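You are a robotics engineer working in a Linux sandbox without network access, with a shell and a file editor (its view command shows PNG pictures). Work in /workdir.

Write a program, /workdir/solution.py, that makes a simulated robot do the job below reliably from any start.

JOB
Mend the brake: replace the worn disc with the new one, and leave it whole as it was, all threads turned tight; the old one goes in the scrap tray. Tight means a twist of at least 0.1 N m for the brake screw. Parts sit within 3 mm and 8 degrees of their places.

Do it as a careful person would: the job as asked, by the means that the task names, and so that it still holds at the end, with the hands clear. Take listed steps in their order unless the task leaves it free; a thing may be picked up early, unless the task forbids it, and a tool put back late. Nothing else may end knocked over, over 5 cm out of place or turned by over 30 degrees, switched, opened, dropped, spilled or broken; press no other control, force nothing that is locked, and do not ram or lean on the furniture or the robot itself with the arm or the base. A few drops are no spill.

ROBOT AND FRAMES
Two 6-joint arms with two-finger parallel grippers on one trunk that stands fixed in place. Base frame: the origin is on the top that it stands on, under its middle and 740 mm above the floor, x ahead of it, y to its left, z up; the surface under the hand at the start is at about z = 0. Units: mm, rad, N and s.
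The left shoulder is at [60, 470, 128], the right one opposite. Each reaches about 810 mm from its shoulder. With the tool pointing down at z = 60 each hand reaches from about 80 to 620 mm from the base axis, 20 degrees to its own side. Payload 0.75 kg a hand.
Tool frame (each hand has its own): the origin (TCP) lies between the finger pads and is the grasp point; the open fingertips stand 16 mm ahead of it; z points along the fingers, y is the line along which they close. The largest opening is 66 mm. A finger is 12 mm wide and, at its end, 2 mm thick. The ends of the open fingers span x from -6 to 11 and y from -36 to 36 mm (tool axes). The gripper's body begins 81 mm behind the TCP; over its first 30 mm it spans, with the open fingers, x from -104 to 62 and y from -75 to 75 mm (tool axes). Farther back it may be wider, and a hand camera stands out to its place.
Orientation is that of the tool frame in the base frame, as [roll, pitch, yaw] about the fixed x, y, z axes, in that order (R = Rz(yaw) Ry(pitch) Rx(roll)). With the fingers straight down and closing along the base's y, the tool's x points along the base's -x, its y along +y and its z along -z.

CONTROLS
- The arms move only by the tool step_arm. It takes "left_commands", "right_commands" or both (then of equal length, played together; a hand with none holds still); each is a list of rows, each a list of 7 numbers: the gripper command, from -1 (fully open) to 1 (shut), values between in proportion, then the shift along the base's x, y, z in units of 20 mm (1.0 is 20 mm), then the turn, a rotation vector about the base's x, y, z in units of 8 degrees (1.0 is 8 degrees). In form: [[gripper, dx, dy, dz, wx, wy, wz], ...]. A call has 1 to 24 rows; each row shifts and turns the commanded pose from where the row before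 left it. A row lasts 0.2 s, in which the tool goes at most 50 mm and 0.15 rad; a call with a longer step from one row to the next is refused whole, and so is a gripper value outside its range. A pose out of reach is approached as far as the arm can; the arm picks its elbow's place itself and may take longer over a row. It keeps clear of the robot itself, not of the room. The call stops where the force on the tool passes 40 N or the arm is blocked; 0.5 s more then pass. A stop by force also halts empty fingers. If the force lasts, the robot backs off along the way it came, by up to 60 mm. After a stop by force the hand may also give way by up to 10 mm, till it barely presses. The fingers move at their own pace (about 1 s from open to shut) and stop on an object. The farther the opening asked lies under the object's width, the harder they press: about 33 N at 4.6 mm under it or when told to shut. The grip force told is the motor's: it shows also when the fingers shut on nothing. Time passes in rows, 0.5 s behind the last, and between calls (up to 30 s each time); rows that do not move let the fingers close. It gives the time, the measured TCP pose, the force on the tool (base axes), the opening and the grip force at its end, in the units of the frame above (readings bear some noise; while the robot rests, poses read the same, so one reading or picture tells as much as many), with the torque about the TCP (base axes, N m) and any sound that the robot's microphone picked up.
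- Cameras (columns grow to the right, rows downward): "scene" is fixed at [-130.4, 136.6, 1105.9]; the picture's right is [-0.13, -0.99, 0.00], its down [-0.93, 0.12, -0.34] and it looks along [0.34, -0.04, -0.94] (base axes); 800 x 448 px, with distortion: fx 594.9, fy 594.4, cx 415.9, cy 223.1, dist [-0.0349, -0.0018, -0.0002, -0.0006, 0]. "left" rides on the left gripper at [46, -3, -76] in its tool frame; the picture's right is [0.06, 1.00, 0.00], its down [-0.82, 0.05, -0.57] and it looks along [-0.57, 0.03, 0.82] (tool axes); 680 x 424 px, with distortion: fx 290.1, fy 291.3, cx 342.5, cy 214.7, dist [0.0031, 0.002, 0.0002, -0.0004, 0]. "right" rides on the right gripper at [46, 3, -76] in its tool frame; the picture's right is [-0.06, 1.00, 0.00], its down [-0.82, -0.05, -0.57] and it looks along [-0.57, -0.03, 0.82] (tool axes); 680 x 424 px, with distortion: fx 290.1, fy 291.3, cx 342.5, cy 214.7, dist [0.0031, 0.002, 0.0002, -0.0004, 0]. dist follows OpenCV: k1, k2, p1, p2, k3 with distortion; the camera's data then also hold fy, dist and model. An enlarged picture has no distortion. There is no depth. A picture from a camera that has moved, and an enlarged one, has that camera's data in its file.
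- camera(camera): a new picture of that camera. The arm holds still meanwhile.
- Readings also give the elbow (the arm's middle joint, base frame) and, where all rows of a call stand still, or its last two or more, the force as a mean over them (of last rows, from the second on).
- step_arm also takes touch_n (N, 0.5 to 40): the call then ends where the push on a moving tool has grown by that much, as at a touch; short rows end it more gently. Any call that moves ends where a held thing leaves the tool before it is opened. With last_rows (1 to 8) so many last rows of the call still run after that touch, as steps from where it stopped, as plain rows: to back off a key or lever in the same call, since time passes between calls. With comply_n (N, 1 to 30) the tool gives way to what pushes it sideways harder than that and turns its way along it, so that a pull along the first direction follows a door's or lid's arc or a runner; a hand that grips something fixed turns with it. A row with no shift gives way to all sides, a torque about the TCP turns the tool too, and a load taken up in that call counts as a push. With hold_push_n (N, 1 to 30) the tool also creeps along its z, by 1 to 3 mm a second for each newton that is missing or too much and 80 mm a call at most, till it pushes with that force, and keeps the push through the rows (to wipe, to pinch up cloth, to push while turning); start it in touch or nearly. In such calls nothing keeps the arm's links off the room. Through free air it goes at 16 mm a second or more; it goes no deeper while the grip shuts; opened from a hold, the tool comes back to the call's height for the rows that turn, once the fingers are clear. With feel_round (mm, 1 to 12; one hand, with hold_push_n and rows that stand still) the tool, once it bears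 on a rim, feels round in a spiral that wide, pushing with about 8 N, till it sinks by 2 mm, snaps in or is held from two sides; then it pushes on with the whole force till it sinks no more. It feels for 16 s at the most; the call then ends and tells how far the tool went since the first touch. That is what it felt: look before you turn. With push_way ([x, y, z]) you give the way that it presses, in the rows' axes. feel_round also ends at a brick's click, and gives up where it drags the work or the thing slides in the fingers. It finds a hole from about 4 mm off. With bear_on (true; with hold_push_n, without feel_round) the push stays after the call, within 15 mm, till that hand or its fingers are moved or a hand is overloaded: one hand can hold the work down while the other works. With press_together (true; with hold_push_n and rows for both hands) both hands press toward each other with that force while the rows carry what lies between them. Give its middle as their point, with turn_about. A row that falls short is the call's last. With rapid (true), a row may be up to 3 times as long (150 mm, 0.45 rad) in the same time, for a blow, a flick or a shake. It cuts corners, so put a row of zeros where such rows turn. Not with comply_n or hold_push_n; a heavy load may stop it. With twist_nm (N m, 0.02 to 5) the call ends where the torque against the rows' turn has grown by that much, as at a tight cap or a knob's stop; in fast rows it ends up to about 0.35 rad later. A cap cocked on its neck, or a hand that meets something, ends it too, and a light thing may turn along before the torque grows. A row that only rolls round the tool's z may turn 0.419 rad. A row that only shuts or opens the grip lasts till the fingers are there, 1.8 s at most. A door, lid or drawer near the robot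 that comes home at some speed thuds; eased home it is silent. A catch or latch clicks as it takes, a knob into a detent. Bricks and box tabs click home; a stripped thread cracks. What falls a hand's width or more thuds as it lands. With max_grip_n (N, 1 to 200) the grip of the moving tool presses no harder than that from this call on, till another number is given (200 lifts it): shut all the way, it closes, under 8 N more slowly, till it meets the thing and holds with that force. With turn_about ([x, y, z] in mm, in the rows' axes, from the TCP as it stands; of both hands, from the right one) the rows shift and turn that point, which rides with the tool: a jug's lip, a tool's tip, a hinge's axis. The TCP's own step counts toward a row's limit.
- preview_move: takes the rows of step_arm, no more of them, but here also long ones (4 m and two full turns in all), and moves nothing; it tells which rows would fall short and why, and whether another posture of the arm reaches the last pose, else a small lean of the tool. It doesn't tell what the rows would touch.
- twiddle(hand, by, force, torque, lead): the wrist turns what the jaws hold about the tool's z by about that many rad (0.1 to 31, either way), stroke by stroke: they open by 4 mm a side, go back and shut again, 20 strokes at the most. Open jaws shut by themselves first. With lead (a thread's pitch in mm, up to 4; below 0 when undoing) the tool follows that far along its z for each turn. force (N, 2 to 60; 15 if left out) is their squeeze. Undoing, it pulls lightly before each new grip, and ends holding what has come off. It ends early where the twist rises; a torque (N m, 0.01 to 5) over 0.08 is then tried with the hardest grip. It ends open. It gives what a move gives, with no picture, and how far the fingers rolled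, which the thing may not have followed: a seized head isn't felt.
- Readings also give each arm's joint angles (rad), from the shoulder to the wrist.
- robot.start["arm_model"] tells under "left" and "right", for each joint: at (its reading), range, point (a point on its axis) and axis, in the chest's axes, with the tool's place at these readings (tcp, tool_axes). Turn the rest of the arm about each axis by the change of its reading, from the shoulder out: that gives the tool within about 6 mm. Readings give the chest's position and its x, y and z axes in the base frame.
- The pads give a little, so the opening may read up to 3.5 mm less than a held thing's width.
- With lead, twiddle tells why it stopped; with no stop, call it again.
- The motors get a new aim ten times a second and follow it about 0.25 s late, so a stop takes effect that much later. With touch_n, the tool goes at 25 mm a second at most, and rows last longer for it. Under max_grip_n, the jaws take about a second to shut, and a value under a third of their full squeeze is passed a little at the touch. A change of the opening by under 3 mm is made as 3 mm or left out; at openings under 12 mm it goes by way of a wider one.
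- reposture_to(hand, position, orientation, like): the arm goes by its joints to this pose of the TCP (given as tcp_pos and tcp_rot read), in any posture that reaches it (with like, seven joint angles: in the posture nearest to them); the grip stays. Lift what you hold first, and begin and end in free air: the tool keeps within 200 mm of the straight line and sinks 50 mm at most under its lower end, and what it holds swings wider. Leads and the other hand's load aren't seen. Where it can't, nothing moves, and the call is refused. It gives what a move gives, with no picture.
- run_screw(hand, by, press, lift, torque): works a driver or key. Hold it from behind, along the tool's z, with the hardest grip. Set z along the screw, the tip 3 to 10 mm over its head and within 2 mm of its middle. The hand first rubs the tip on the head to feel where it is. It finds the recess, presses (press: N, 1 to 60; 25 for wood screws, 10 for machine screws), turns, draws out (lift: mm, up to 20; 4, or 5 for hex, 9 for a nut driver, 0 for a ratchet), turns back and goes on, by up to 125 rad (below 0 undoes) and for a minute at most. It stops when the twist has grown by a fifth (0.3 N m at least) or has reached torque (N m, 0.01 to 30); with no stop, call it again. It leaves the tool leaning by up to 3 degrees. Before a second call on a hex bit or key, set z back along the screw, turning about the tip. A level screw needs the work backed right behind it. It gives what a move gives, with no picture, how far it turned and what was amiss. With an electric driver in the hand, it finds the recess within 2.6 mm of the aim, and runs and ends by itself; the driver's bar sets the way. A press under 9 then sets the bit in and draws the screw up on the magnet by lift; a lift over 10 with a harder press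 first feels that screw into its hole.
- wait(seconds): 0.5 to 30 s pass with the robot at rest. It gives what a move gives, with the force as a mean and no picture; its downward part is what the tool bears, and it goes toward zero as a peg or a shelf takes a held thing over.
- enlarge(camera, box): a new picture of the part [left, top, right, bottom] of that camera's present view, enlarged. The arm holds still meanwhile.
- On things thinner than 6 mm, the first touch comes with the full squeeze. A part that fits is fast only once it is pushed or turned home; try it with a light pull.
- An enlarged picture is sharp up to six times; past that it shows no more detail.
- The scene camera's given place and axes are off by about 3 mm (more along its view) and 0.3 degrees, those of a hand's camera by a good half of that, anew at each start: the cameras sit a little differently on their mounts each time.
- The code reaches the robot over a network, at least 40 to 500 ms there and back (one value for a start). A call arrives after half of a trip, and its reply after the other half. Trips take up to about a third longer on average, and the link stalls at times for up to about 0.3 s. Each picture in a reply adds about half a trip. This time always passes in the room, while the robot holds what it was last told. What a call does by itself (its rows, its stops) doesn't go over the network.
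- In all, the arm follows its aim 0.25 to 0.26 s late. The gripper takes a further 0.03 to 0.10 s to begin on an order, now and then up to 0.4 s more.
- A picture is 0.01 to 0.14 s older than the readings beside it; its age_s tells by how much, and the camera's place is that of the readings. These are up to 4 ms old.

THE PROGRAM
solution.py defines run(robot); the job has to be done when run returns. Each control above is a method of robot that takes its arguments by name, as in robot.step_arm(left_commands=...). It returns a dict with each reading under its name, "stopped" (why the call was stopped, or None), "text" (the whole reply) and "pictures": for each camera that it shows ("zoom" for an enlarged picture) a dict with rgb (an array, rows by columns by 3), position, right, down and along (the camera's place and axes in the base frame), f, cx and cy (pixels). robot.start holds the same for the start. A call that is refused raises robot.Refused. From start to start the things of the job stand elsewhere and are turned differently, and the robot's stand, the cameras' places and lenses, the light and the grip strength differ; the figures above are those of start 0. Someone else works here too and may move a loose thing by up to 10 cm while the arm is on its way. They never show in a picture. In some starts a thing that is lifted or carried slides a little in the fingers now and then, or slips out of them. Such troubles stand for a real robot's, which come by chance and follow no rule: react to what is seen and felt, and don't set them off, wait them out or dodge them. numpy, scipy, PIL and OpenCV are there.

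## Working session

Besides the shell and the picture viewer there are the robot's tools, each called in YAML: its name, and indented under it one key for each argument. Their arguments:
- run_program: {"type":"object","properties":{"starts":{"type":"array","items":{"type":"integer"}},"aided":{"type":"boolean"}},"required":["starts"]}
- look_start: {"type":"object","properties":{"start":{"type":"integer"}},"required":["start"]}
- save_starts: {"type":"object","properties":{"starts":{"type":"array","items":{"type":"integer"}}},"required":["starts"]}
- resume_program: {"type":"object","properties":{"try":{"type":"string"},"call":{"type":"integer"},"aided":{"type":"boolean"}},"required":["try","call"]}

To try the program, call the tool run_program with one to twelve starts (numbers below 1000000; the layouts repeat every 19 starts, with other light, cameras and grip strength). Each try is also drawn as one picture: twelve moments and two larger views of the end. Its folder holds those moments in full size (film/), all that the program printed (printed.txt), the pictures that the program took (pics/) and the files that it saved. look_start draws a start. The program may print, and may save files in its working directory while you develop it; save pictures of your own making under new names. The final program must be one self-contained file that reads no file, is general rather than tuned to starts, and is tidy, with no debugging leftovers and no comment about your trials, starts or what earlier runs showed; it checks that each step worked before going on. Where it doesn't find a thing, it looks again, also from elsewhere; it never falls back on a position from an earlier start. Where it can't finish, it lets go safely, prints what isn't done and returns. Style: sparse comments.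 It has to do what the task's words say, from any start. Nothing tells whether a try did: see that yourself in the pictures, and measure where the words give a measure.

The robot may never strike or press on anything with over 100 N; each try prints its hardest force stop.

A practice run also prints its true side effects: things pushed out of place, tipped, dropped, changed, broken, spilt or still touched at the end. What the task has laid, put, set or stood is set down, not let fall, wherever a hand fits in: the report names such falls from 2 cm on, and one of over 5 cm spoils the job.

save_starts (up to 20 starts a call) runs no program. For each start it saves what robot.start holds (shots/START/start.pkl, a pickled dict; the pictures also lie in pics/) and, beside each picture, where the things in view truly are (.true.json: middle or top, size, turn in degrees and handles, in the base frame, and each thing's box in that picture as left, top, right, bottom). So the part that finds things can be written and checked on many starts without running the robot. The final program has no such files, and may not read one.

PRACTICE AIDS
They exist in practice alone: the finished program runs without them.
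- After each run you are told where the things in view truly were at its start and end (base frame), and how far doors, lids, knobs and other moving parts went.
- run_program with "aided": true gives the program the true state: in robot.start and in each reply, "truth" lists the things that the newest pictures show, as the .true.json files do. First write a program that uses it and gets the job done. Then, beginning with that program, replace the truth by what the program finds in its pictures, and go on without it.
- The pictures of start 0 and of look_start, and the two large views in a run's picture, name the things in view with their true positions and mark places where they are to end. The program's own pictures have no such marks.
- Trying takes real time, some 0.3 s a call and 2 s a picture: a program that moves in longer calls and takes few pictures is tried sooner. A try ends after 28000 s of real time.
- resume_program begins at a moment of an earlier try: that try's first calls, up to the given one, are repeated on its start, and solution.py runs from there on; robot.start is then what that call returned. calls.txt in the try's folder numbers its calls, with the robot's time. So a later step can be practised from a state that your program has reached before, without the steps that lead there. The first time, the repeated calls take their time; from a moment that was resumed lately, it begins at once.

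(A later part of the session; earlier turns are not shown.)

```bash
cd /workdir; cat dev/parts.py dev/x23.py dev/x24.py dev/x25.py
```

```text
# ---------------------------------------------------------------- the parts

PLAY = 12.0  # how much wider than a part the fingers open


class Fitting(Screwing):
    def seats(self, part):
        M = self.motor.T
        return [M] if part is self.cover else [M @ flat(0, 0, 80, k * np.pi / 2) for k in range(4)]

    def seat(self, part, seated):
        part.seated = seated
        disc = LINING if self.worn.seated or self.new.seated else HUB
        self.motor.body = FRAME + disc + (COVER if self.cover.seated else STUDS)

    def blocks(self, moving):
        M, S, D = self.motor.T, self.tray.T, self.driver.T
        found = [block(M, 0, 900, 900), block(np.eye(4), 75, r=52), block(np.eye(4), 600, r=32),
                 block(M, 12, 60, 50), block(M, 76, 45, 31), block(M, 112, r=5),
                 *(block(M, 92, r=5.5, x=x) for x in (PITCH, -PITCH)),
                 *(block(S, 30, 2, 55, x=x) for x in (63, -63)), *(block(S, 30, 65, 2, y=y) for y in (53, -53)),
                 block(facing(D, UP) @ pose((0, 0, 102), np.c_[UP, (0, -1, 0), (1, 0, 0)]), 40, 88, r=16)]
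        for part in (self.cover, self.worn, self.new):
            if part is not moving:
                T = self.seats(part)[0] if part.seated else part.T
                found.append(block(T, apply(T, part.corners)[:, 2].max(), 19 * (part is self.cover), r=part.span / 2))
        return found

    def strain(self, arm, T, part, blocks):
        """How hard it is for a hand to stand at T and over it: for its reach, and for the room around it."""
        spare = next((s for s in (0.06, 0.04, 0.02) if all(arm.reach(raised(T, z), s) is not None for z in (0, 40))), None)
        if spare is None:
            return np.inf
        fingers = gaps(apply(raised(T, 6), finger_points(part.span + PLAY, (0, 5, 10, 16, 24, 34, 46))), blocks).min()
        body = apply(T, BODY_POINTS)
        room = min(2.5 * fingers, gaps(body, blocks).min(), body[:, 2].min() - 9)
        return np.inf if room < 4 else (0.06 - spare) * 25 + max(0, 14 - room) / 7 + max(0, body[:, 0].max() - 290) / 40

    def plan(self, part, goals, arms):
        """The easiest way to bring a part to one of the goals: its cost, the arm, the grip and the goal."""
        blocks, best = self.blocks(part), (np.inf, None, None, None)
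        for awkward, H in part.grips:
            for arm in arms:
                cost = awkward + self.strain(arm, part.T @ H, part, blocks) if awkward < best[0] else np.inf
                for G in goals:
                    if cost < best[0]:
                        best = min(best, (cost + self.strain(arm, G @ H, part, blocks), arm, H, G), key=lambda way: way[0])
        log("plan", part.name, "%.2f" % best[0], *((best[1].side, "lean %.0f" % lean(best[2]), "cam", (part.T @ best[2])[:3, 0], apply(best[3], part.pivot)) if best[1] else ()))  # DEV
        return best

    def clearings(self, arm, part):
        """Poses for a part on bare ground within an arm's easy reach, the best places first."""
        side, blocks = np.sign(arm.rest[1, 3]), self.blocks(part)[1:]
        arm.travel(hand_pose((260, side * 210, 340), 0), 200)
        view = arm.picture()
        X = np.stack(np.meshgrid(np.arange(60, 340, 2.0), side * np.arange(-40, 440, 2.0), 4.0, indexing="ij"), -1)[:, :, 0]
        uv = view.pixels(X.reshape(-1, 3))
        tone = view.sample(view.tone, uv.reshape(*X.shape[:2], 2))
        edge = np.hypot(*(cv2.Sobel(tone, cv2.CV_32F, k, 1 - k) / 8 for k in (0, 1))).max(2)
        bare = (edge < 4) & view.inside(uv).reshape(edge.shape) & (gaps(X, blocks) > 5)
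        room = 2 * cv2.distanceTransform(np.pad(bare, 1).astype(np.uint8), cv2.DIST_L2, 5)[1:-1, 1:-1]
        cv2.imwrite("edge%d.png" % len(LOG), np.hstack([tone[..., ::-1], np.dstack([edge * 25] * 3), np.dstack([room * 4] * 3)]).clip(0, 255).astype(np.uint8))  # DEV
        spare, out = room - part.span / 2 - 8, X[..., 0] + 0.24 * side * X[..., 1] - 215
        cost = np.where(spare > 0, np.abs(out) / 40 - np.minimum(spare, 20) / 8 + np.linalg.norm(X - part.middle, axis=2) / 300, np.inf)
        while np.isfinite(cost.min()):
            at = X[np.unravel_index(cost.argmin(), cost.shape)]
            cost[np.linalg.norm(X - at, axis=2) < 30] = np.inf
            poses = [flat(*at[:2], 4 - part.foot, heading(part.T) + a) for a in np.radians(sorted(range(-180, 180, 15), key=abs))]
            ends = [(apply(T, [(x, 0, 0) for x in part.corners[:2, 0]]) - X[0, 0]) / (2, 2 * side, 1) for T in poses]
            yield [T for T, at in zip(poses, ends) if view.sample(room, at[:, 1::-1]).min() > 8]

    def see_part(self, arm, part, reach):
        """Bring a hand and a part into one frame: by the motor if the part sits on it."""
        if part.seated:
            if not (self.sight(arm, reach) or self.sight(arm, reach + 25)):
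                raise Failed("the motor is not where it was")
            return
        view = arm.picture(apply(part.T, part.corners), 1.2 + reach / 20)
        T = part.fit(view, [part.T], reach, turns=(0, -10, 10) if reach > 15 else (0,), doubt=1.0 if reach > 15 else 0.4)
        if T is None:
            raise Failed(f"the {part.name} is not where it was")
        part.T = T

    def see_load(self, arm, view=None):
        part, guess = arm.load, arm.true @ arm.hold
        view = view or arm.picture(apply(guess, part.corners), 1.3)
        T = part.fit(view, [guess], 0, doubt=0.4)
        if T is None:
            T = part.fit(view, [guess @ pose(R=rot(a * inv(arm.hold)[:3, 1])) for a in (0, -0.2, 0.2)], 8, turns=(0, -10, 10))
        if T is None:
            raise Failed(f"the {part.name} is not seen in the hand")
        arm.hold = inv(arm.true) @ T
        arm.focus = apply(arm.hold, part.foot * UP)
        return T

    def take(self, arm, part, H):
        arm.opening, arm.focus = OPEN, apply(inv(H), part.pivot)
        arm.travel(backed(part.T @ H, 60))
        self.see_part(arm, part, 25)
        arm.opening = part.span + PLAY
        arm.move(raised(part.T @ H, 22), 20)
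        self.see_part(arm, part, 6)
        T = part.T @ H
        arm.settle(raised(T, 20), 1.0, 2.5, 1.5, 6)
        arm.follow([raised(T, z) for z in (15, 10, 5, 1)])
        arm.settle(T, 1.2, 1.0, 2.0, 4)
        log("take", part.name, *arm.miss(T), arm.force, arm.reply["clock"])  # DEV
        if np.linalg.norm(arm.miss(T)[0]) > 4.5 or abs(arm.grip(0) - part.span) > 5:
            raise Failed(f"the {part.name} was missed")
        log("   gripped", arm.width, *arm.miss(T), arm.force)  # DEV
        arm.load, arm.hold = part, inv(arm.true) @ part.T
        start = arm.true
        arm.follow([raised(start, z) for z in (3, 6, 9, 13, 18, 24, 32, 40)])
        self.seat(part, False)
        self.see_load(arm)

    def let_go(self, arm):
        part, arm.load = arm.load, None
        part.T = arm.true @ arm.hold
        arm.grip(part.span + PLAY)
        start = arm.true
        arm.follow([raised(start, z) for z in (5, 12, 22, 40)])

    def set_down(self, arm, G):
        """Lower the load till the ground bears it."""
        T = G @ inv(arm.hold)
        arm.travel(raised(T, 22))
        for _ in range(6):
            height = -arm.miss(T)[0][2]
            arm.follow([raised(T, height - z) for z in np.arange(3, 25 if height > 12 else 8, 3)], touch_n=9)
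            log("   down", arm.miss(T)[0], arm.force, arm.stopped)  # DEV
            if height + arm.miss(T)[0][2] < 1.5 and height < 16:
                return self.let_go(arm)
        raise Failed(f"the {arm.load.name} was not set down")

    def put_aside(self, part, arm):
        for goals, _ in zip(self.clearings(arm, part), range(6)):
            cost, _, H, G = self.plan(part, goals, [arm])
            if np.isfinite(cost):
                self.take(arm, part, H)
                self.set_down(arm, G)
                return self.see_part(arm, part, 10)
        raise Failed(f"there is no room for the {part.name}")

    def watch_load(self, arm, reach):
        """See the part in the hand and the motor behind it."""
        part = arm.load
        view = arm.picture(np.vstack([apply(self.motor.T, oblong(48, 34, 80)), apply(arm.true @ arm.hold, part.corners)]), 1.1 + reach / 60)
        others = [(self.see_load(arm, view), part.body)]
        if not (self.align(arm, view, reach, others) or self.align(arm, view, reach + 21, others)):
            raise Failed(f"the motor is not seen past the {part.name}")

    def mount(self, arm, G, tries=1):
        """Lower the load over the shaft and on to its seat."""
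        part = arm.load
        arm.travel(raised(G @ inv(arm.hold), 48))
        self.watch_load(arm, 25)
        arm.settle(raised(G @ inv(arm.hold), 33), 1.0, 2.0, 1.5, 6)
        arm.follow([raised(G @ inv(arm.hold), z) for z in (28, 23, 18, 13)])
        for attempt in range(tries):
            self.watch_load(arm, 4)
            arm.settle(raised(G @ inv(arm.hold), 12), 0.35, 1.5, 0.7, 12)
            log("hover", *arm.miss(G @ inv(arm.hold)), arm.reply["clock"])  # DEV
            arm.sink(-arm.miss(G @ inv(arm.hold))[0][2] + 3)
            log("   sunk", *arm.miss(G @ inv(arm.hold)), arm.force)  # DEV
            self.watch_load(arm, 4)
            log("   seen", *arm.miss(G @ inv(arm.hold)), arm.force)  # DEV
            if -arm.miss(G @ inv(arm.hold))[0][2] > 4:
                arm.play([arm.aim] * 3, hold_push_n=10, feel_round=3, push_way=[0, 0, -1])
                log("   felt", *arm.miss(G @ inv(arm.hold)), arm.force, arm.reply["clock"])  # DEV
                self.watch_load(arm, 4)
                log("   seen", *arm.miss(G @ inv(arm.hold)), arm.force)  # DEV
            if attempt < tries - 1:
                arm.follow([raised(G @ inv(arm.hold), z) for z in (3, 6, 9, 13)])
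        self.let_go(arm)
        self.seat(part, True)
        part.T = G


class Job(Screwing):
    pass


def run(robot):
    job = Job(Spy(robot))
    job.survey()
    for t in (job.motor, job.driver, job.new, job.tray): log(t.name, t.middle, np.degrees(heading(t.T)), lean(t.T))
    save("surveyed", job)
    arm = job.fetch_driver()
    save("taken", job)
    for end in (1, -1): job.undo(arm, end)
    save("undone", job)
    job.return_driver(arm)
    save("returned", job)


class Job(Fitting):
    pass


def shots(arm, around):
    arm.picture(); arm.picture(around, 1.2)


def run(robot):
    job = load(robot, "051_start9/returned", 255)
    M = job.motor.T
    job.cover.T, job.worn.T = M, job.seats(job.worn)[0]
    _, arm, H, _ = job.plan(job.cover, [M], job.arms)
    job.put_aside(job.cover, arm)
    log([t for t in TRUTH[0]["truth"] if t["name"] in ("pressure plate", "green magnet housing", "brake screw")])
    for roll in (0, 1.5):
        arm.travel(arm.stance(job.motor.middle + 22 * UP, np.array([0, 0, 40]), roll, 0.06))
        job.sight(arm, 20)
    save("opened", job)
    goals = [job.tray.T @ flat(0, 0, 8, a) for a in np.radians(range(0, 360, 20))]
    _, other, H, G = job.plan(job.worn, goals, job.arms)
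    if other is not arm: job.park(arm)
    arm = other
    job.take(arm, job.worn, H)
    job.set_down(arm, G)
    for roll in (0, 1.5):
        arm.travel(arm.stance(job.motor.middle + 22 * UP, np.array([0, 0, 30]), roll, 0.06))
        job.sight(arm, 20)
    job.park(arm)
    save("scrapped", job)


class Job(Fitting):
    pass


def tr(*names): log([(t["name"][:5], t["centre"], t["yaw"], t["tilt"]) for t in TRUTH[0]["truth"] if t["name"] in names])


def run(robot):
    job = load(robot, "053_start9/scrapped", 316)
    job.seat(job.worn, False); job.seat(job.cover, False)
    for part in (job.new, job.cover):
        _, arm, H, G = job.plan(part, job.seats(part), job.arms)
        job.take(arm, part, H)
        job.mount(arm, G, 4)
        job.sight(arm, 6)
        tr("new disc", "pressure plate", "green magnet housing", "brake screw")
    job.park(arm)
    save("closed", job)
```

View /workdir/start0/pics/000_scene.png

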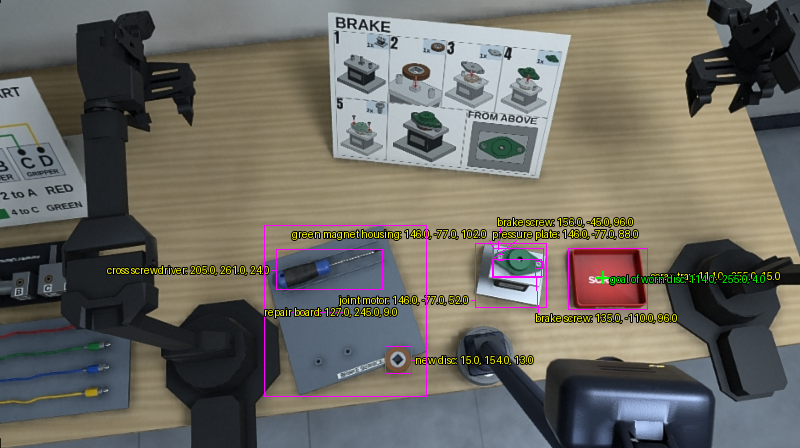

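```bash
cd /workdir; ls runs | tail -12; ls runs/051_start18 runs/054_start9; ls runs/051_start18/pics | head -80; cat dev/mont.py; cat dev/t8.py; nproc; free -g
```

```text
047_start18
048_start18
049_start15
049_start18
049_start9
050_start18
051_start15
051_start18
051_start9
052_start9
053_start9
054_start9
runs/051_start18:
calls.txt
film
film.png
log.txt
pics
printed.txt
solution.py
surveyed.pkl
taken.pkl

runs/054_start9:
calls.txt
film
film.png
log.txt
pics
printed.txt
solution.py
000_left.json
000_left.png
000_right.json
000_right.png
000_scene.json
000_scene.png
003_scene.json
003_scene.png
004_zoom.json
004_zoom.png
008_zoom.json
008_zoom.png
015_zoom.json
015_zoom.png
019_scene.json
019_scene.png
020_zoom.json
020_zoom.png
021_zoom.json
021_zoom.png
026_left.json
026_left.png
027_zoom.json
027_zoom.png
035_left.json
035_left.png
038_left.json
038_left.png
044_left.json
044_left.png
049_left.json
049_left.png
054_right.json
054_right.png
058_right.json
058_right.png
061_right.json
061_right.png
067_right.json
067_right.png
078_right.json
078_right.png
085_zoom.json
085_zoom.png
086_right.json
086_right.png
088_zoom.json
088_zoom.png
099_zoom.json
099_zoom.png
109_zoom.json
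109_zoom.png
116_zoom.json
116_zoom.png
124_zoom.json
124_zoom.png
134_zoom.json
134_zoom.png
137_zoom.json
137_zoom.png
138_right.json
138_right.png
140_zoom.json
140_zoom.png
148_zoom.json
148_zoom.png
158_zoom.json
158_zoom.png
164_zoom.json
164_zoom.png
173_zoom.json
173_zoom.png
184_zoom.json
184_zoom.png
187_zoom.json
187_zoom.png
188_right.json
188_right.png
190_zoom.json
190_zoom.png
import sys,glob
from PIL import Image,ImageDraw
fs=[]
for a in sys.argv[2:]: fs+=sorted(glob.glob(a))
n=int(sys.argv[1]); w=1500//n if n>1 else 1200; 
ims=[Image.open(f).convert('RGB') for f in fs]
h=int(w*424/680)
im=Image.new('RGB',(w*n,h*((len(fs)+n-1)//n)))
for i,(f,x) in enumerate(zip(fs,ims)):
    s=min(w/x.width,h/x.height)
    x=x.resize((int(x.width*s),int(x.height*s)),Image.LANCZOS);ImageDraw.Draw(x).text((3,3),f.split('/')[-1],fill=(255,255,0))
    im.paste(x,((i%n)*w,(i//n)*h))
im.save('/workdir/pics/v.png')
import sys,time; sys.path.insert(0,'/workdir/dev')
from dv import *
import types
V=types.ModuleType('V'); exec(''.join(open(f'/workdir/dev/{n}.py').read() for n in ('v_core','arm','note','models','bench','screws','parts')),V.__dict__); V.log=lambda *a: None
def things(s):
    d={}
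    for f in glob.glob(f'/workdir/shots/{s}/pics/000_*.true.json'):
        for t in json.load(open(f))['things']:
            if 'centre' in t: d[t['name']]=t
    return d
def vw(f):
    return V.View(loadpic(f if f.startswith('/') else '/workdir/runs/'+f))
def ov(v,items,scale=1): return draw(V,v,[(V.inv(v.T)@T,b) for T,b in items],scale)
2
               total        used        free      shared  buff/cache   available
Mem:               3           0           3           0           0           3
Swap:              0           0           0
```

```bash
cd /workdir; cut -c1-200 runs/051_start18/log.txt | head -120; python dev/mont.py 3 runs/051_start18/pics/0{85,88,99}_zoom.png runs/051_start18/pics/1{09,16,24,34,37,40,48,58,64}_zoom.png
```

```text
  fit motor 0.83 236 [110.44  39.56  92.68] [ 2.05 -3.59  2.68] [  0.12   0.05 172.33]
  fit motor 0.75 240 [108.04  22.18  83.15] [ -3.81 -15.33  -6.85] [-0.57  0.75 -0.08]
  fit motor 0.88 262 [116.78  31.89  84.01] [ 4.93 -5.62 -5.99] [-2.7  -0.16 -0.28]
  fit new disc 1.00 167 [264.81  24.57   3.33] [ 6.72 -7.8  -6.67] [ 0.08  0.97 -1.44]
  fit tray 0.93 513 [ 104.6  -198.96   58.42] [-15.35  32.22  33.42] [  0.75   0.12 173.62]
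  fit driver 0.92 110 [198.86 320.85  28.38] [-4.6  -0.46  4.38] [5.73 3.04 5.6 ]
motor [111.85  37.51  90.  ] 88.48936551362449 8.537736462515939e-07
driver [197.58 321.8   25.  ] -22.635133194696703 86.68681963390239
new disc [264.36  25.03   4.  ] -55.019400451590485 0.9748742957287458
tray [ 120.93 -235.77   25.  ] 88.47877172200856 0.4979794252477413
pick left [0. 0.] 35.0 10.0
  driver 0.96 105 1 [-112.35    2.1    77.09   37.42    1.68   68.85] roll 9 w 66.1 58.9
  driver 0.93 123 1 [-116.61    0.93   35.95   33.36    1.05   38.93] roll 10 w 35.0 61.3
  driver 0.96 131 1 [-115.61   -0.06    7.31   34.36    0.15   10.36] roll 6 w 25.5 66.5
  driver 0.99 133 1 [-115.64   -0.45    7.44   34.33    0.27   10.34] roll 7 w 25.5 75.8
  driver 0.97 68 7 [-30.58 -12.85 248.78 -25.06  -8.35  98.94] roll 6 w 50.0 85.0
  driver 0.88 72 7 [  1.7   -1.36 218.82  -0.39  -1.53  68.83] roll -0 w 50.0 87.8
  driver 0.90 111 7 [  1.97  -0.07 164.48   0.96  -0.61  14.48] roll 4 w 42.0 90.6
  driver 0.93 123 7 [  0.63   0.72 135.68  -0.65  -0.79 -14.31] roll 1 w 42.0 94.8
  driver 0.99 66 5 [  1.23  -0.17 131.39   1.42  -0.1  -18.61] roll -1 w 22.4 99.0
  driver 0.92 155 3 [  2.59   0.25 132.49   0.75  -0.36 -17.49] roll 1 w 22.4 123.0
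  fit motor 0.94 194 [110.74  35.39  87.98] [-1.11 -2.12 -2.02] [-0.31  1.09 -0.2 ]
  driver 0.93 111 1 [  1.7    0.21 129.22   2.4    0.04 -20.78] roll -1 w 22.4 124.7
  fit motor 0.92 269 [112.18  38.38  91.44] [0.33 0.87 1.44] [0.13 0.13 0.06]
hover tip [-0.86 -0.3   8.58] lean 19.2 128.7 [  0.88 -16.46  -8.01   4.17  -7.97   2.41]
   touch [-0.79  0.81  6.69] [ -0.4 -10.1   9.6]
TURNED tip [-5.95  5.95  2.28] F [ 1.9 -2.4 13.7] tw 0.07 q6 -2.89 w 22.4 False 134.4
   up [-2.47  2.06  8.98] 0
      truth ([113.0, 63.0, 96.0], -84.0, 0)
  driver 0.96 107 1 [ -2.69  -0.23 128.59   3.3    0.07 -21.29] roll -1 w 22.4 138.9
  fit motor 0.93 260 [111.79  36.92  88.88] [-0.06 -0.59 -1.12] [-0.15 -0.06  0.14]
hover tip [-0.84  0.09  7.39] lean 19.5 142.0 [  1.49 -20.37  -8.     3.98  -5.6   -0.43]
   touch [-1.59  0.5   7.13] [-0.9 -9.9  8.4]
TURNED tip [-2.32 -1.77  6.5 ] F [ 4.7 -0.3 21.7] tw 0.06 q6 -2.89 w 22.4 False 147.8
   up [-0.77  3.32 16.6 ] 0
      truth ([113.0, 63.0, 96.0], -78.0, 0)
  driver 0.93 111 1 [ -0.93   0.07 127.89   3.2    0.13 -22.05] roll 0 w 22.4 152.6
  fit motor 0.93 252 [111.9   38.69  90.14] [0.05 1.18 0.14] [-0.   -0.07 -0.26]
hover tip [0.15 0.48 6.78] lean 19.6 154.0 [  1.65 -17.68 -14.     3.47  -2.     1.26]
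   touch [0.49 0.57 6.38] [ -0.9 -11.4   8.5]
TURNED tip [-7.05  1.23  1.86] F [ 0.6 -3.2 14.4] tw 0.11 q6 -2.89 w 22.4 False 159.9
   up [-4.06  1.24  8.78] 0
      truth ([113.0, 63.0, 96.0], -73.0, 0)
  driver 0.94 106 1 [ -1.86  -0.68 127.67   3.31   0.28 -22.24] roll 0 w 22.4 164.5
  fit motor 0.94 246 [111.76  37.04  89.71] [-0.09 -0.47 -0.29] [-0.01  0.02  0.22]
hover tip [-0.11 -0.82  6.87] lean 19.2 166.7 [  1.32 -18.17 -14.32   6.84  -3.28  -5.4 ]
   touch [-0.46  0.48  5.89] [-0.3 -8.5  7. ]
TURNED tip [-23.98  -3.95 -20.37] F [-3.2 -4.   0.1] tw 0.09 q6 -2.88 w 22.4 False 172.4
   up [-5.32 -0.05  4.26] 0
      truth ([113.0, 63.0, 96.0], -81.0, 0)
  driver 0.95 103 1 [ -6.5    0.21 126.79   4.33   0.14 -22.82] roll -3 w 22.4 176.9
  fit motor 0.92 238 [111.69  36.3   89.85] [-0.16 -1.21 -0.15] [-0.02  0.12  0.31]
hover tip [-0.09  0.82  7.43] lean 19.7 178.3 [  1.21 -21.96  -8.32   6.68  -5.37  -4.89]
   touch [0.01 2.26 5.69] [-0.9 -7.5  5.7]
TURNED tip [-22.67  -5.28 -21.05] F [-1.9  0.4 -0.1] tw 0.07 q6 -2.89 w 22.4 False 184.0
   up [-6.64  1.12  5.21] 0
      truth ([113.0, 63.0, 96.0], -82.0, 0)
  fit motor 0.83 404 [113.23  42.31  92.74] [1.38 4.8  2.74] [ 0.05 -1.01 -0.53]
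RISE [-0.01 -0.02  0.02] 0.58 18 ([113.0, 63.0, 96.0], -82.0, 0) 193.8
  driver 0.89 131 3 [-11.25  -0.69 129.96   3.85   0.42 -19.27] roll -3 w 22.4 199.7
  fit motor 0.96 153 [111.43  32.45  87.25] [-0.42 -5.06 -2.75] [-0.12  0.89  0.1 ]
  driver 0.94 101 1 [-10.68  -0.42 126.95   5.13   0.38 -22.21] roll 1 w 22.4 201.5
  fit motor 0.86 195 [111.13  38.    90.7 ] [-0.72  0.49  0.7 ] [-0.04  0.08  0.09]
hover tip [-0.38 -0.34  7.35] lean 21.6 203.7 [  1.56 -19.42  -5.39   4.66  -5.81   0.32]
   touch [-0.39  0.09  7.34] [ 3.1  0.9 12.8]
TURNED tip [-28.15 -13.54 -16.91] F [-2.8 -3.8 -1.5] tw 0.04 q6 -2.89 w 22.4 False 209.4
   up [-6.66 -0.77  4.34] 0
      truth ([113.0, 63.0, 96.0], -83.0, 0)
  driver 0.94 108 2 [  1.2    0.33 125.06   2.23   0.16 -24.94] roll -2 w 22.4 213.9
  fit motor 0.86 191 [112.5   37.77  89.47] [ 0.65  0.26 -0.53] [-0.05 -0.19  0.35]
hover tip [-0.29 -0.1   8.01] lean 20.3 217.2 [  1.52 -20.04  -9.47  -1.32  -0.01   2.95]
   touch [-0.09 -0.44  7.92] [ 2.5  2.9 14.9]
TURNED tip [-19.02  -3.28 -12.14] F [-1.2 -3.6 -1.7] tw 0.03 q6 -2.90 w 22.4 False 223.1
   up [-5.57 -1.08  4.64] 0
      truth ([113.0, 63.0, 96.0], -86.0, 0)
  driver 0.93 106 1 [  1.87   0.21 125.66   1.82   0.22 -24.34] roll 0 w 22.4 227.8
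  fit motor 0.91 265 [113.06  36.66  93.32] [ 1.22 -0.85  3.32] [ 0.53  0.16 -0.22]
hover tip [-0.71 -0.51  4.5 ] lean 18.8 229.2 [  0.69 -19.45 -11.71   0.17   0.09   1.4 ]
   touch [ 0.53 -0.28  1.6 ] [ 1.1 -1.9  9.4]
TURNED tip [1.96 2.19 1.98] F [ 5.2  1.9 16.7] tw 0.01 q6 -2.89 w 22.4 False 234.9
   up [1.74 0.5  8.09] 0
      truth ([113.0, 63.0, 96.0], 99.0, 0)
  driver 0.95 108 1 [ -0.6   -0.12 126.62   2.24   0.31 -23.35] roll 0 w 22.4 239.6
  fit motor 0.93 273 [111.99  37.55  90.03] [0.14 0.04 0.03] [0.04 0.05 0.13]
hover tip [0.53 0.13 7.9 ] lean 20.1 242.7 [  0.59 -19.01 -14.31   2.08   1.12   6.5 ]
   touch [ 0.3  -0.39  0.81] [-0.3 -8.4  3.4]
TURNED tip [-0.43  0.87  1.84] F [ 3.7 -8.4 18. ] tw 0.06 q6 -2.89 w 22.4 False 248.4
   up [0.98 0.75 8.36] 0
      truth ([113.0, 63.0, 97.0], -86.0, 0)
  driver 0.92 109 1 [  0.11   0.99 127.49   1.6   -0.12 -22.5 ] roll 0 w 22.4 253.1
  fit motor 0.91 256 [112.02  37.7   90.75] [0.17 0.19 0.75] [-0.02 -0.07 -0.  ]
hover tip [-0.17 -0.59  6.43] lean 20.2 255.6 [  0.55 -19.   -13.53   2.32  -0.81   6.12]
   touch [-0.02  1.15 -0.66] [ 0.5 -4.1  3.6]
TURNED tip [ 0.3   0.55 -0.53] F [ 1.1 -6.2 12.9] tw 0.06 q6 -2.89 w 22.4 False 261.5
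   up [ 1.   -1.86  7.23] 0
      truth ([113.0, 63.0, 97.0], 93.0, 0)
  fit motor 0.82 404 [112.44  40.23  89.98] [ 0.6   2.72 -0.02] [-0.12 -1.24 -0.38]
RISE [0.02 0.03 1.27] 0.65 20 ([113.0, 63.0, 97.0], 93.0, 0) 271.1
  driver 0.92 146 6 [-10.19   0.56 131.19  -2.82  -0.19 -18.63] roll 1 w 22.0 276.4
  fit motor 0.92 209 [110.52  33.53  86.37] [-1.33 -3.98 -3.63] [-0.32  1.14  0.03]
  driver 0.94 113 1 [-10.27   0.46 132.62  -3.6    0.07 -17.23] roll -2 w 22.0 278.4
  fit motor 0.91 236 [111.49  37.05  90.2 ] [-0.36 -0.46  0.2 ] [-0.07  0.23  0.04]
hover tip [0.05 0.8  9.18] lean 20.9 281.7 [  1.16 -24.25 -11.35   0.02  -5.26   6.16]
   touch [0.63 1.72 0.89] [3.  4.4 9.6]
TURNED tip [-2.37 -5.06  1.15] F [ 2.1 -4.7 10. ] tw 0.07 q6 -2.89 w 22.0 False 287.5
   up [-1.39  3.05 17.43] 0
      truth ([113.0, 63.0, 98.0], -86.0, 0)
  driver 0.93 116 1 [ -2.69   0.11 130.11  -3.94   0.14 -19.89] roll 1 w 22.0 292.0
  fit motor 0.90 235 [112.81  38.16  92.45] [0.96 0.65 2.45] [ 0.44 -0.19  0.35]
hover tip [ 0.45 -0.13  8.92] lean 20.0 294.2 [  1.33 -19.26 -13.05   2.39  -4.04   5.54]
   touch [-0.26  1.24 -2.75] [-1.4 -7.2 -1.2]
TURNED tip [-23.02  -3.18 -26.35] F [-2.   0.4  0.9] tw 0.05 q6 -2.89 w 21.7 False 300.0
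   up [-1.96  0.96  2.53] 0
      truth ([113.0, 63.0, 98.0], 171.0, 0)
  driver 0.95 114 2 [ -9.44  -1.52 131.97  -7.3   -0.02 -18.01] roll 1 w 21.7 304.5
  fit motor 0.92 271 [112.02  37.43  90.59] [ 0.17 -0.08  0.59] [ 0.08 -0.1   0.08]
hover tip [0.55 0.17 4.24] lean 20.1 306.2 [  1.12 -20.51 -11.61   3.75  -4.32   5.7 ]
   touch [-0.4   1.96 -3.79] [-1.6 -3.3  0.3]
TURNED tip [-0.45  0.12 -3.98] F [ 5.7  5.5 17.1] tw 0.15 q6 -2.90 w 21.7 False 312.0
   up [-0.38  3.87  9.  ] 0
```

View /workdir/pics/v.png

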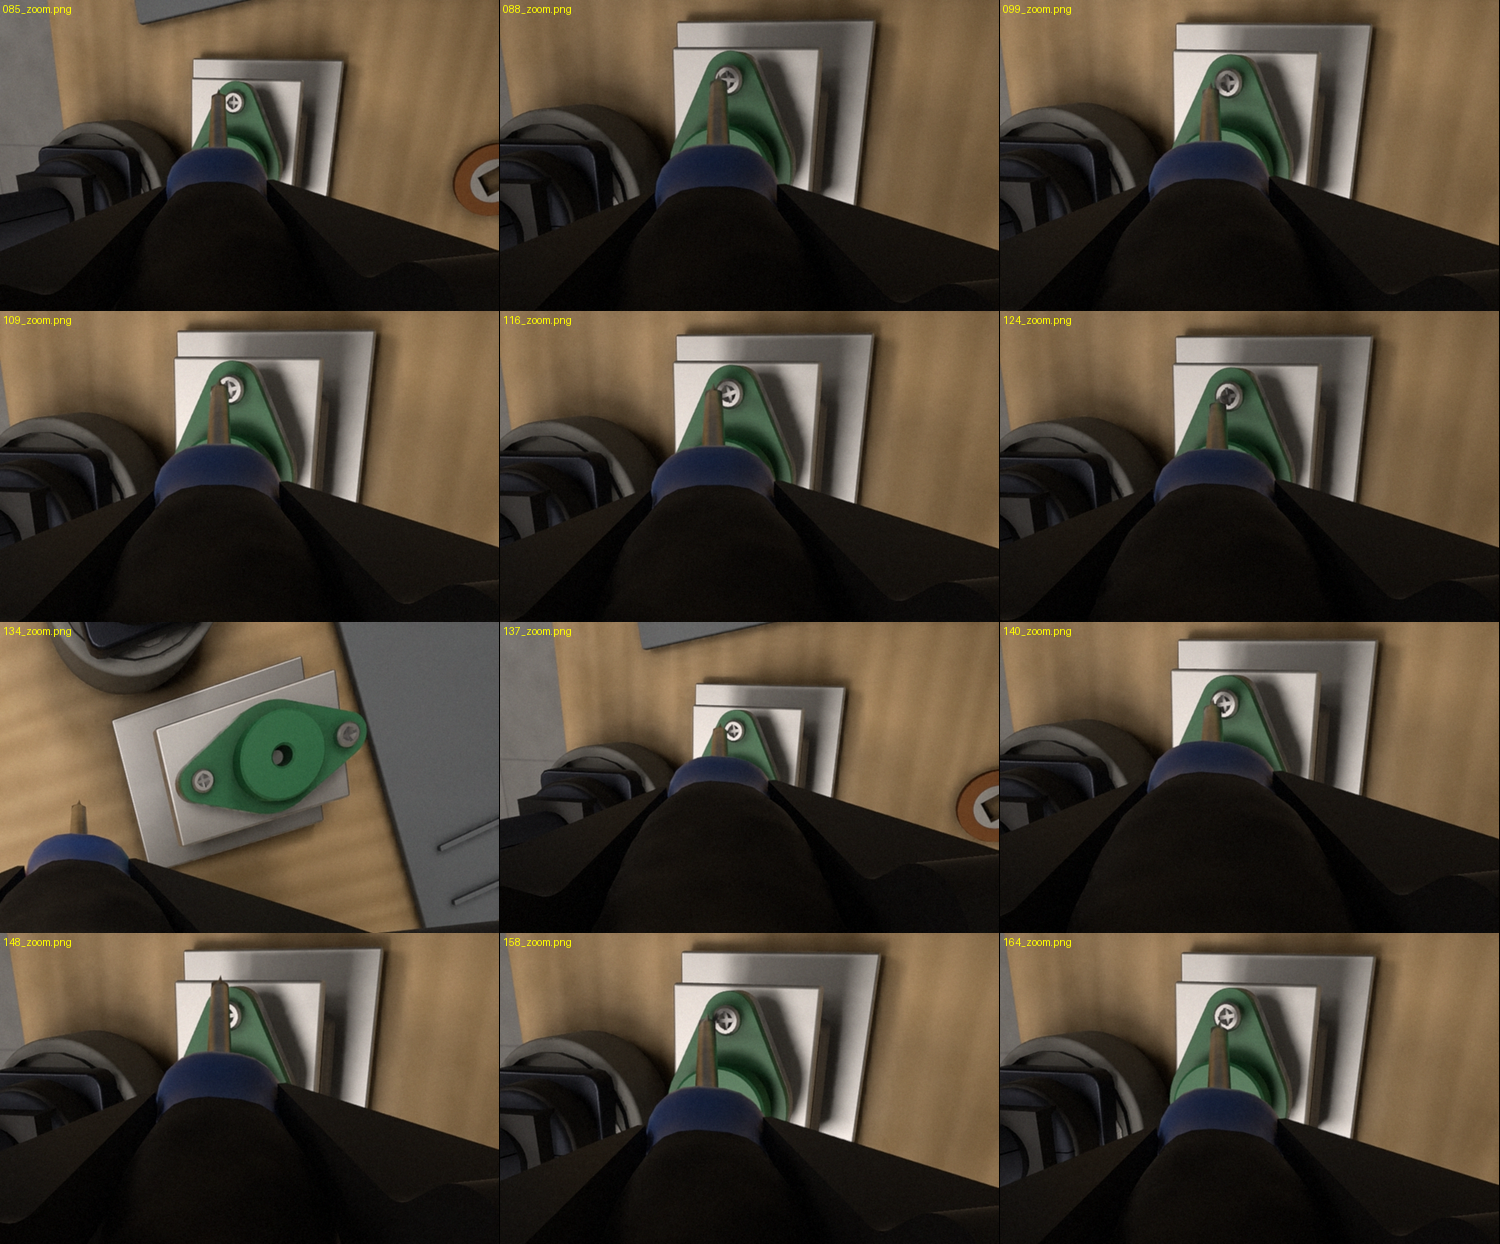

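```bash
cd /workdir; grep -E "driver|hover|touch|TURNED|RISE|truth|laid|pick" runs/051_start9/log.txt | cut -c1-150 | head -100
```

```text
  fit driver 0.94 157 [211.96 297.62  28.66] [7.19 0.28 4.66] [2.59 3.52 9.  ]
driver [219.23 295.77  25.  ] -17.071113367360937 86.29093091157857
pick left [0. 0.] 35.0 10.0
  driver 0.97 105 1 [-111.52   -1.49   80.5    38.31    0.52   73.62] roll 8 w 65.9 40.1
  driver 0.96 132 1 [-116.4     0.36   31.5    33.49    0.39   37.38] roll 10 w 35.0 42.9
  driver 0.96 136 1 [-115.01   -0.04    5.97   34.96   -0.06    9.11] roll 7 w 25.6 48.3
  driver 0.94 131 1 [-114.98   -0.19    6.19   35.      0.03    8.89] roll 6 w 25.6 58.1
  driver 0.92 65 7 [-27.82  -4.98 253.27 -25.87   0.9  103.39] roll 6 w 50.0 67.6
  driver 0.91 79 7 [  3.53   0.78 217.64   0.76   1.06  67.67] roll 2 w 50.0 71.5
  driver 0.94 143 7 [  3.     0.62 162.    -0.41   0.16  12.04] roll 2 w 42.0 76.6
  driver 0.98 132 7 [  2.76   0.08 132.97   0.63  -0.63 -17.01] roll -1 w 42.0 79.3
  driver 0.99 69 5 [ -1.2    0.27 129.6   -1.21  -0.34 -20.4 ] roll 1 w 22.7 85.8
  driver 0.96 151 3 [  0.29   0.4  130.28  -1.74  -0.27 -19.7 ] roll 1 w 22.5 107.0
  driver 0.91 99 1 [  2.26   0.53 133.66  -3.98  -0.32 -16.21] roll -2 w 22.5 109.0
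hover tip [-0.56 -0.83  4.84] lean 0.6 113.2 [  1.9  -24.35  -3.55  -0.68  -4.56   0.1 ]
   touch [-0.64 -2.58 -2.39] [ 0.9 -1.5  6.3]
TURNED tip [ 9.76  0.87 -2.6 ] F [-0.6 -5.4 10.7] tw 0.10 q6 -2.89 w 22.7 False 119.0
      truth ([192.0, 13.0, 96.0], -129.0, 0)
  driver 0.95 108 1 [  4.53   0.42 133.5   -4.81  -0.3  -16.21] roll 1 w 22.5 123.7
hover tip [ 0.33 -0.48  3.86] lean 0.7 123.7 [  1.9  -24.35  -3.55  -0.68  -4.56   0.1 ]
   touch [ 1.1  -0.35 -1.62] [-0.1  2.2  7.9]
TURNED tip [ 2.74  2.95 -3.68] F [-1.2 -4.3  8.5] tw 0.04 q6 -2.89 w 22.5 False 130.0
      truth ([192.0, 13.0, 97.0], 141.0, 0)
  driver 0.88 100 1 [  5.9    0.15 134.35  -5.72  -0.3  -15.2 ] roll 1 w 22.5 134.7
hover tip [0.   0.88 6.16] lean 1.0 134.7 [  1.9  -24.35  -3.55  -0.68  -4.56   0.1 ]
   touch [ 0.26  0.41 -2.72] [-2.7 -9.5 -0.9]
TURNED tip [ 3.91  5.98 -1.95] F [-0.1 -0.5 17.3] tw -0.01 q6 -2.89 w 22.7 False 141.2
      truth ([192.0, 13.0, 98.0], 112.0, 0)
  driver 0.91 98 1 [ -2.09   0.03 135.01  -3.84  -0.28 -14.98] roll -1 w 22.7 146.0
hover tip [-0.12  0.8   5.42] lean 1.9 150.4 [  1.89 -26.38  -5.52  -0.61  -4.05  -0.55]
   touch [ 0.57 -0.03 -3.9 ] [-1.3 -4.8 -0.8]
TURNED tip [-0.96 -1.27 -2.9 ] F [-0.9 -4.8 15.4] tw 0.03 q6 -2.90 w 22.7 False 156.4
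      truth ([192.0, 13.0, 98.0], 82.0, 0)
  driver 0.92 102 1 [ -1.4    0.21 133.78  -3.51  -0.3  -16.2 ] roll -0 w 22.7 161.0
hover tip [0.61 0.19 7.78] lean 1.9 163.4 [  1.9  -28.51  -4.62   0.05  -5.74   0.19]
   touch [ 0.97  0.7  -2.06] [-0.1 -0.5  2.1]
TURNED tip [ 0.23 -0.58 -4.53] F [ 0.4  1.4 16.3] tw 0.02 q6 -2.89 w 22.7 False 169.3
      truth ([192.0, 13.0, 99.0], 50.0, 0)
RISE [ 0.04 -0.06  3.35] 0.82 33 ([192.0, 13.0, 99.0], 50.0, 0) 179.7
  driver 0.90 151 3 [  1.76   0.05 133.    -4.55  -0.34 -16.86] roll 1 w 22.7 185.8
  driver 0.89 100 1 [  2.65   0.08 132.83  -4.65  -0.26 -16.99] roll -0 w 22.7 187.9
hover tip [-0.06 -0.81  7.57] lean 2.3 191.4 [  1.76 -25.24  -7.19   2.29  -4.5    1.42]
   touch [-0.04  0.39  2.11] [-2.8 -6.8  2.1]
TURNED tip [2.26 7.55 2.17] F [ 1.1  5.8 21.7] tw 0.03 q6 -2.89 w 23.0 False 197.3
      truth ([192.0, 13.0, 100.0], -109.0, 0)
  driver 0.88 99 1 [  2.07  -1.77 133.62  -4.77   0.3  -16.21] roll 1 w 22.8 202.1
hover tip [-0.41  1.    7.89] lean 1.4 207.4 [  1.78 -26.27  -3.48   1.35  -5.49  -0.57]
   touch [-0.74  0.55  1.8 ] [-2.3 -9.6  3.1]
TURNED tip [-0.08  6.5   1.39] F [ 0.8  1.7 20.9] tw 0.06 q6 -2.90 w 22.8 False 213.5
      truth ([192.0, 12.0, 100.0], 128.0, 0)
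  driver 0.96 170 3 [  0.18  -2.14 128.18  -1.22   0.59 -21.79] roll 3 w 22.8 221.1
  driver 0.93 78 1 [  0.4   -2.14 130.69  -2.48   0.56 -19.25] roll -0 w 22.8 223.2
hover tip [-0.2  -0.72  7.92] lean 4.1 227.0 [  1.85 -22.6   -8.53   0.43  -4.96  -0.28]
   touch [ 0.19  0.03 -0.72] [-0.1 -0.3  6. ]
TURNED tip [ 0.44  0.55 -1.13] F [ 0.8 -1.  15.3] tw 0.05 q6 -2.88 w 22.8 False 232.8
      truth ([149.0, -40.0, 96.0], -124.0, 0)
  driver 0.93 75 1 [ -1.17  -0.34 131.72  -2.65  -0.11 -18.27] roll 1 w 22.8 237.7
hover tip [ 0.73 -0.11  7.03] lean 4.1 237.7 [  1.85 -22.6   -8.53   0.43  -4.96  -0.28]
   touch [ 0.7  -0.19 -3.12] [-1.8 -6.3 -0.7]
TURNED tip [ 2.88  3.61 -3.3 ] F [ 2.4  3.8 15.9] tw 0.07 q6 -2.89 w 23.0 False 244.2
      truth ([149.0, -40.0, 96.0], 36.0, 0)
  driver 0.95 77 1 [ -1.53  -3.29 131.07  -2.49   0.83 -18.87] roll 0 w 23.0 248.9
hover tip [-0.38 -0.74  8.44] lean 3.8 248.9 [  1.85 -22.6   -8.53   0.43  -4.96  -0.28]
   touch [ 0.45 -0.66 -2.63] [-2.  -5.6  1.9]
TURNED tip [-0.38 -0.75 -2.03] F [ 1.4  0.4 18.1] tw 0.10 q6 -2.89 w 23.0 False 255.3
      truth ([149.0, -40.0, 97.0], 7.0, 0)
  driver 0.95 76 1 [ -3.04  -2.42 130.06  -1.52   0.57 -19.9 ] roll -0 w 23.0 260.1
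hover tip [-0.75 -0.46  8.23] lean 3.9 262.8 [  1.52 -22.87  -7.47   2.34  -4.5    0.01]
   touch [-0.05 -0.26 -2.95] [0.2 0.5 5. ]
TURNED tip [-0.36 -1.37 -3.44] F [ 1.5 -2.4 12.1] tw 0.04 q6 -2.89 w 23.0 False 268.6
      truth ([149.0, -40.0, 98.0], -33.0, 0)
  driver 0.93 77 1 [ -1.17  -2.21 130.18  -2.29   0.48 -19.79] roll 1 w 23.0 273.3
hover tip [-0.06  1.03  7.05] lean 4.1 278.6 [  1.69 -19.53  -6.51   1.94  -1.8    0.37]
   touch [ 0.02  1.55 -3.38] [-1.3 -4.3  1.2]
TURNED tip [ 0.75  1.71 -4.06] F [ 1.8 -1.8 15.4] tw 0.12 q6 -2.89 w 23.0 False 284.4
      truth ([149.0, -40.0, 99.0], -117.0, 0)
RISE [-0.02 -0.03  2.66] 0.89 33 ([149.0, -40.0, 99.0], -117.0, 0) 293.9
  driver 0.97 173 3 [ -2.37  -2.16 127.11  -0.6    0.51 -22.86] roll 0 w 23.0 300.0
  driver 0.99 79 1 [ -2.79  -2.21 128.85  -1.21   0.56 -21.12] roll 1 w 23.0 302.0
hover tip [0.13 0.35 7.25] lean 5.1 303.5 [  1.44 -19.27  -5.48   2.57  -1.69   1.42]
   touch [ 0.04  1.03 -1.42] [ 0.7 -0.1  4. ]
TURNED tip [ 0.64  0.73 -2.06] F [ 2.2  1.8 18.7] tw 0.07 q6 -2.89 w 23.0 False 309.3
      truth ([149.0, -40.0, 100.0], 145.0, 0)
  driver 0.96 78 1 [ -1.36  -2.12 130.29  -2.49   0.45 -19.68] roll -0 w 23.0 315.1
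hover tip [-0.32 -0.44  7.41] lean 5.0 319.4 [  1.47 -17.93 -10.94   3.22  -1.2   -3.45]
   touch [-0.22 -0.09 -1.2 ] [ 0.7 -1.7  6.3]
TURNED tip [-2.05  2.5  -1.08] F [ 1.3 -2.7 15.2] tw 0.09 q6 -2.89 w 23.0 False 325.3
      truth ([149.0, -40.0, 100.0], 50.0, 0)
RISE [0.02 0.23 3.15] 0.73 27 ([149.0, -40.0, 100.0], 50.0, 0) 334.9
  driver 0.95 168 3 [ -1.75  -2.37 127.55  -1.1    0.52 -22.42] roll 0 w 23.0 341.0
  driver 0.97 78 1 [ -3.07  -2.42 128.81  -1.29   0.59 -21.15] roll 0 w 23.0 343.0
hover tip [-0.02  0.56  9.04] lean 5.3 344.5 [  1.63 -17.05  -6.04   2.63  -1.78   2.55]
   touch [-0.2  -0.92  1.16] [-0.5 -6.9  8.7]
TURNED tip [-2.83  0.9   1.29] F [ 2.1 -1.5 16.2] tw 0.06 q6 -2.89 w 23.0 False 350.3
      truth ([149.0, -40.0, 100.0], -36.0, 0)
  driver 0.93 75 1 [ -1.47  -2.38 130.33  -2.66   0.51 -19.64] roll -1 w 23.0 356.1
hover tip [-0.31 -0.24  8.07] lean 5.5 358.5 [  1.52 -19.43  -6.06   2.64  -4.23  -1.2 ]
   touch [-0.2  -0.32 -0.96] [-0.2 -4.   4.9]
TURNED tip [ 5.61  3.54 -1.19] F [ 2.7  0.  15.3] tw 0.13 q6 -2.89 w 23.0 False 364.4
      truth ([149.0, -40.0, 100.0], 61.0, 0)
```

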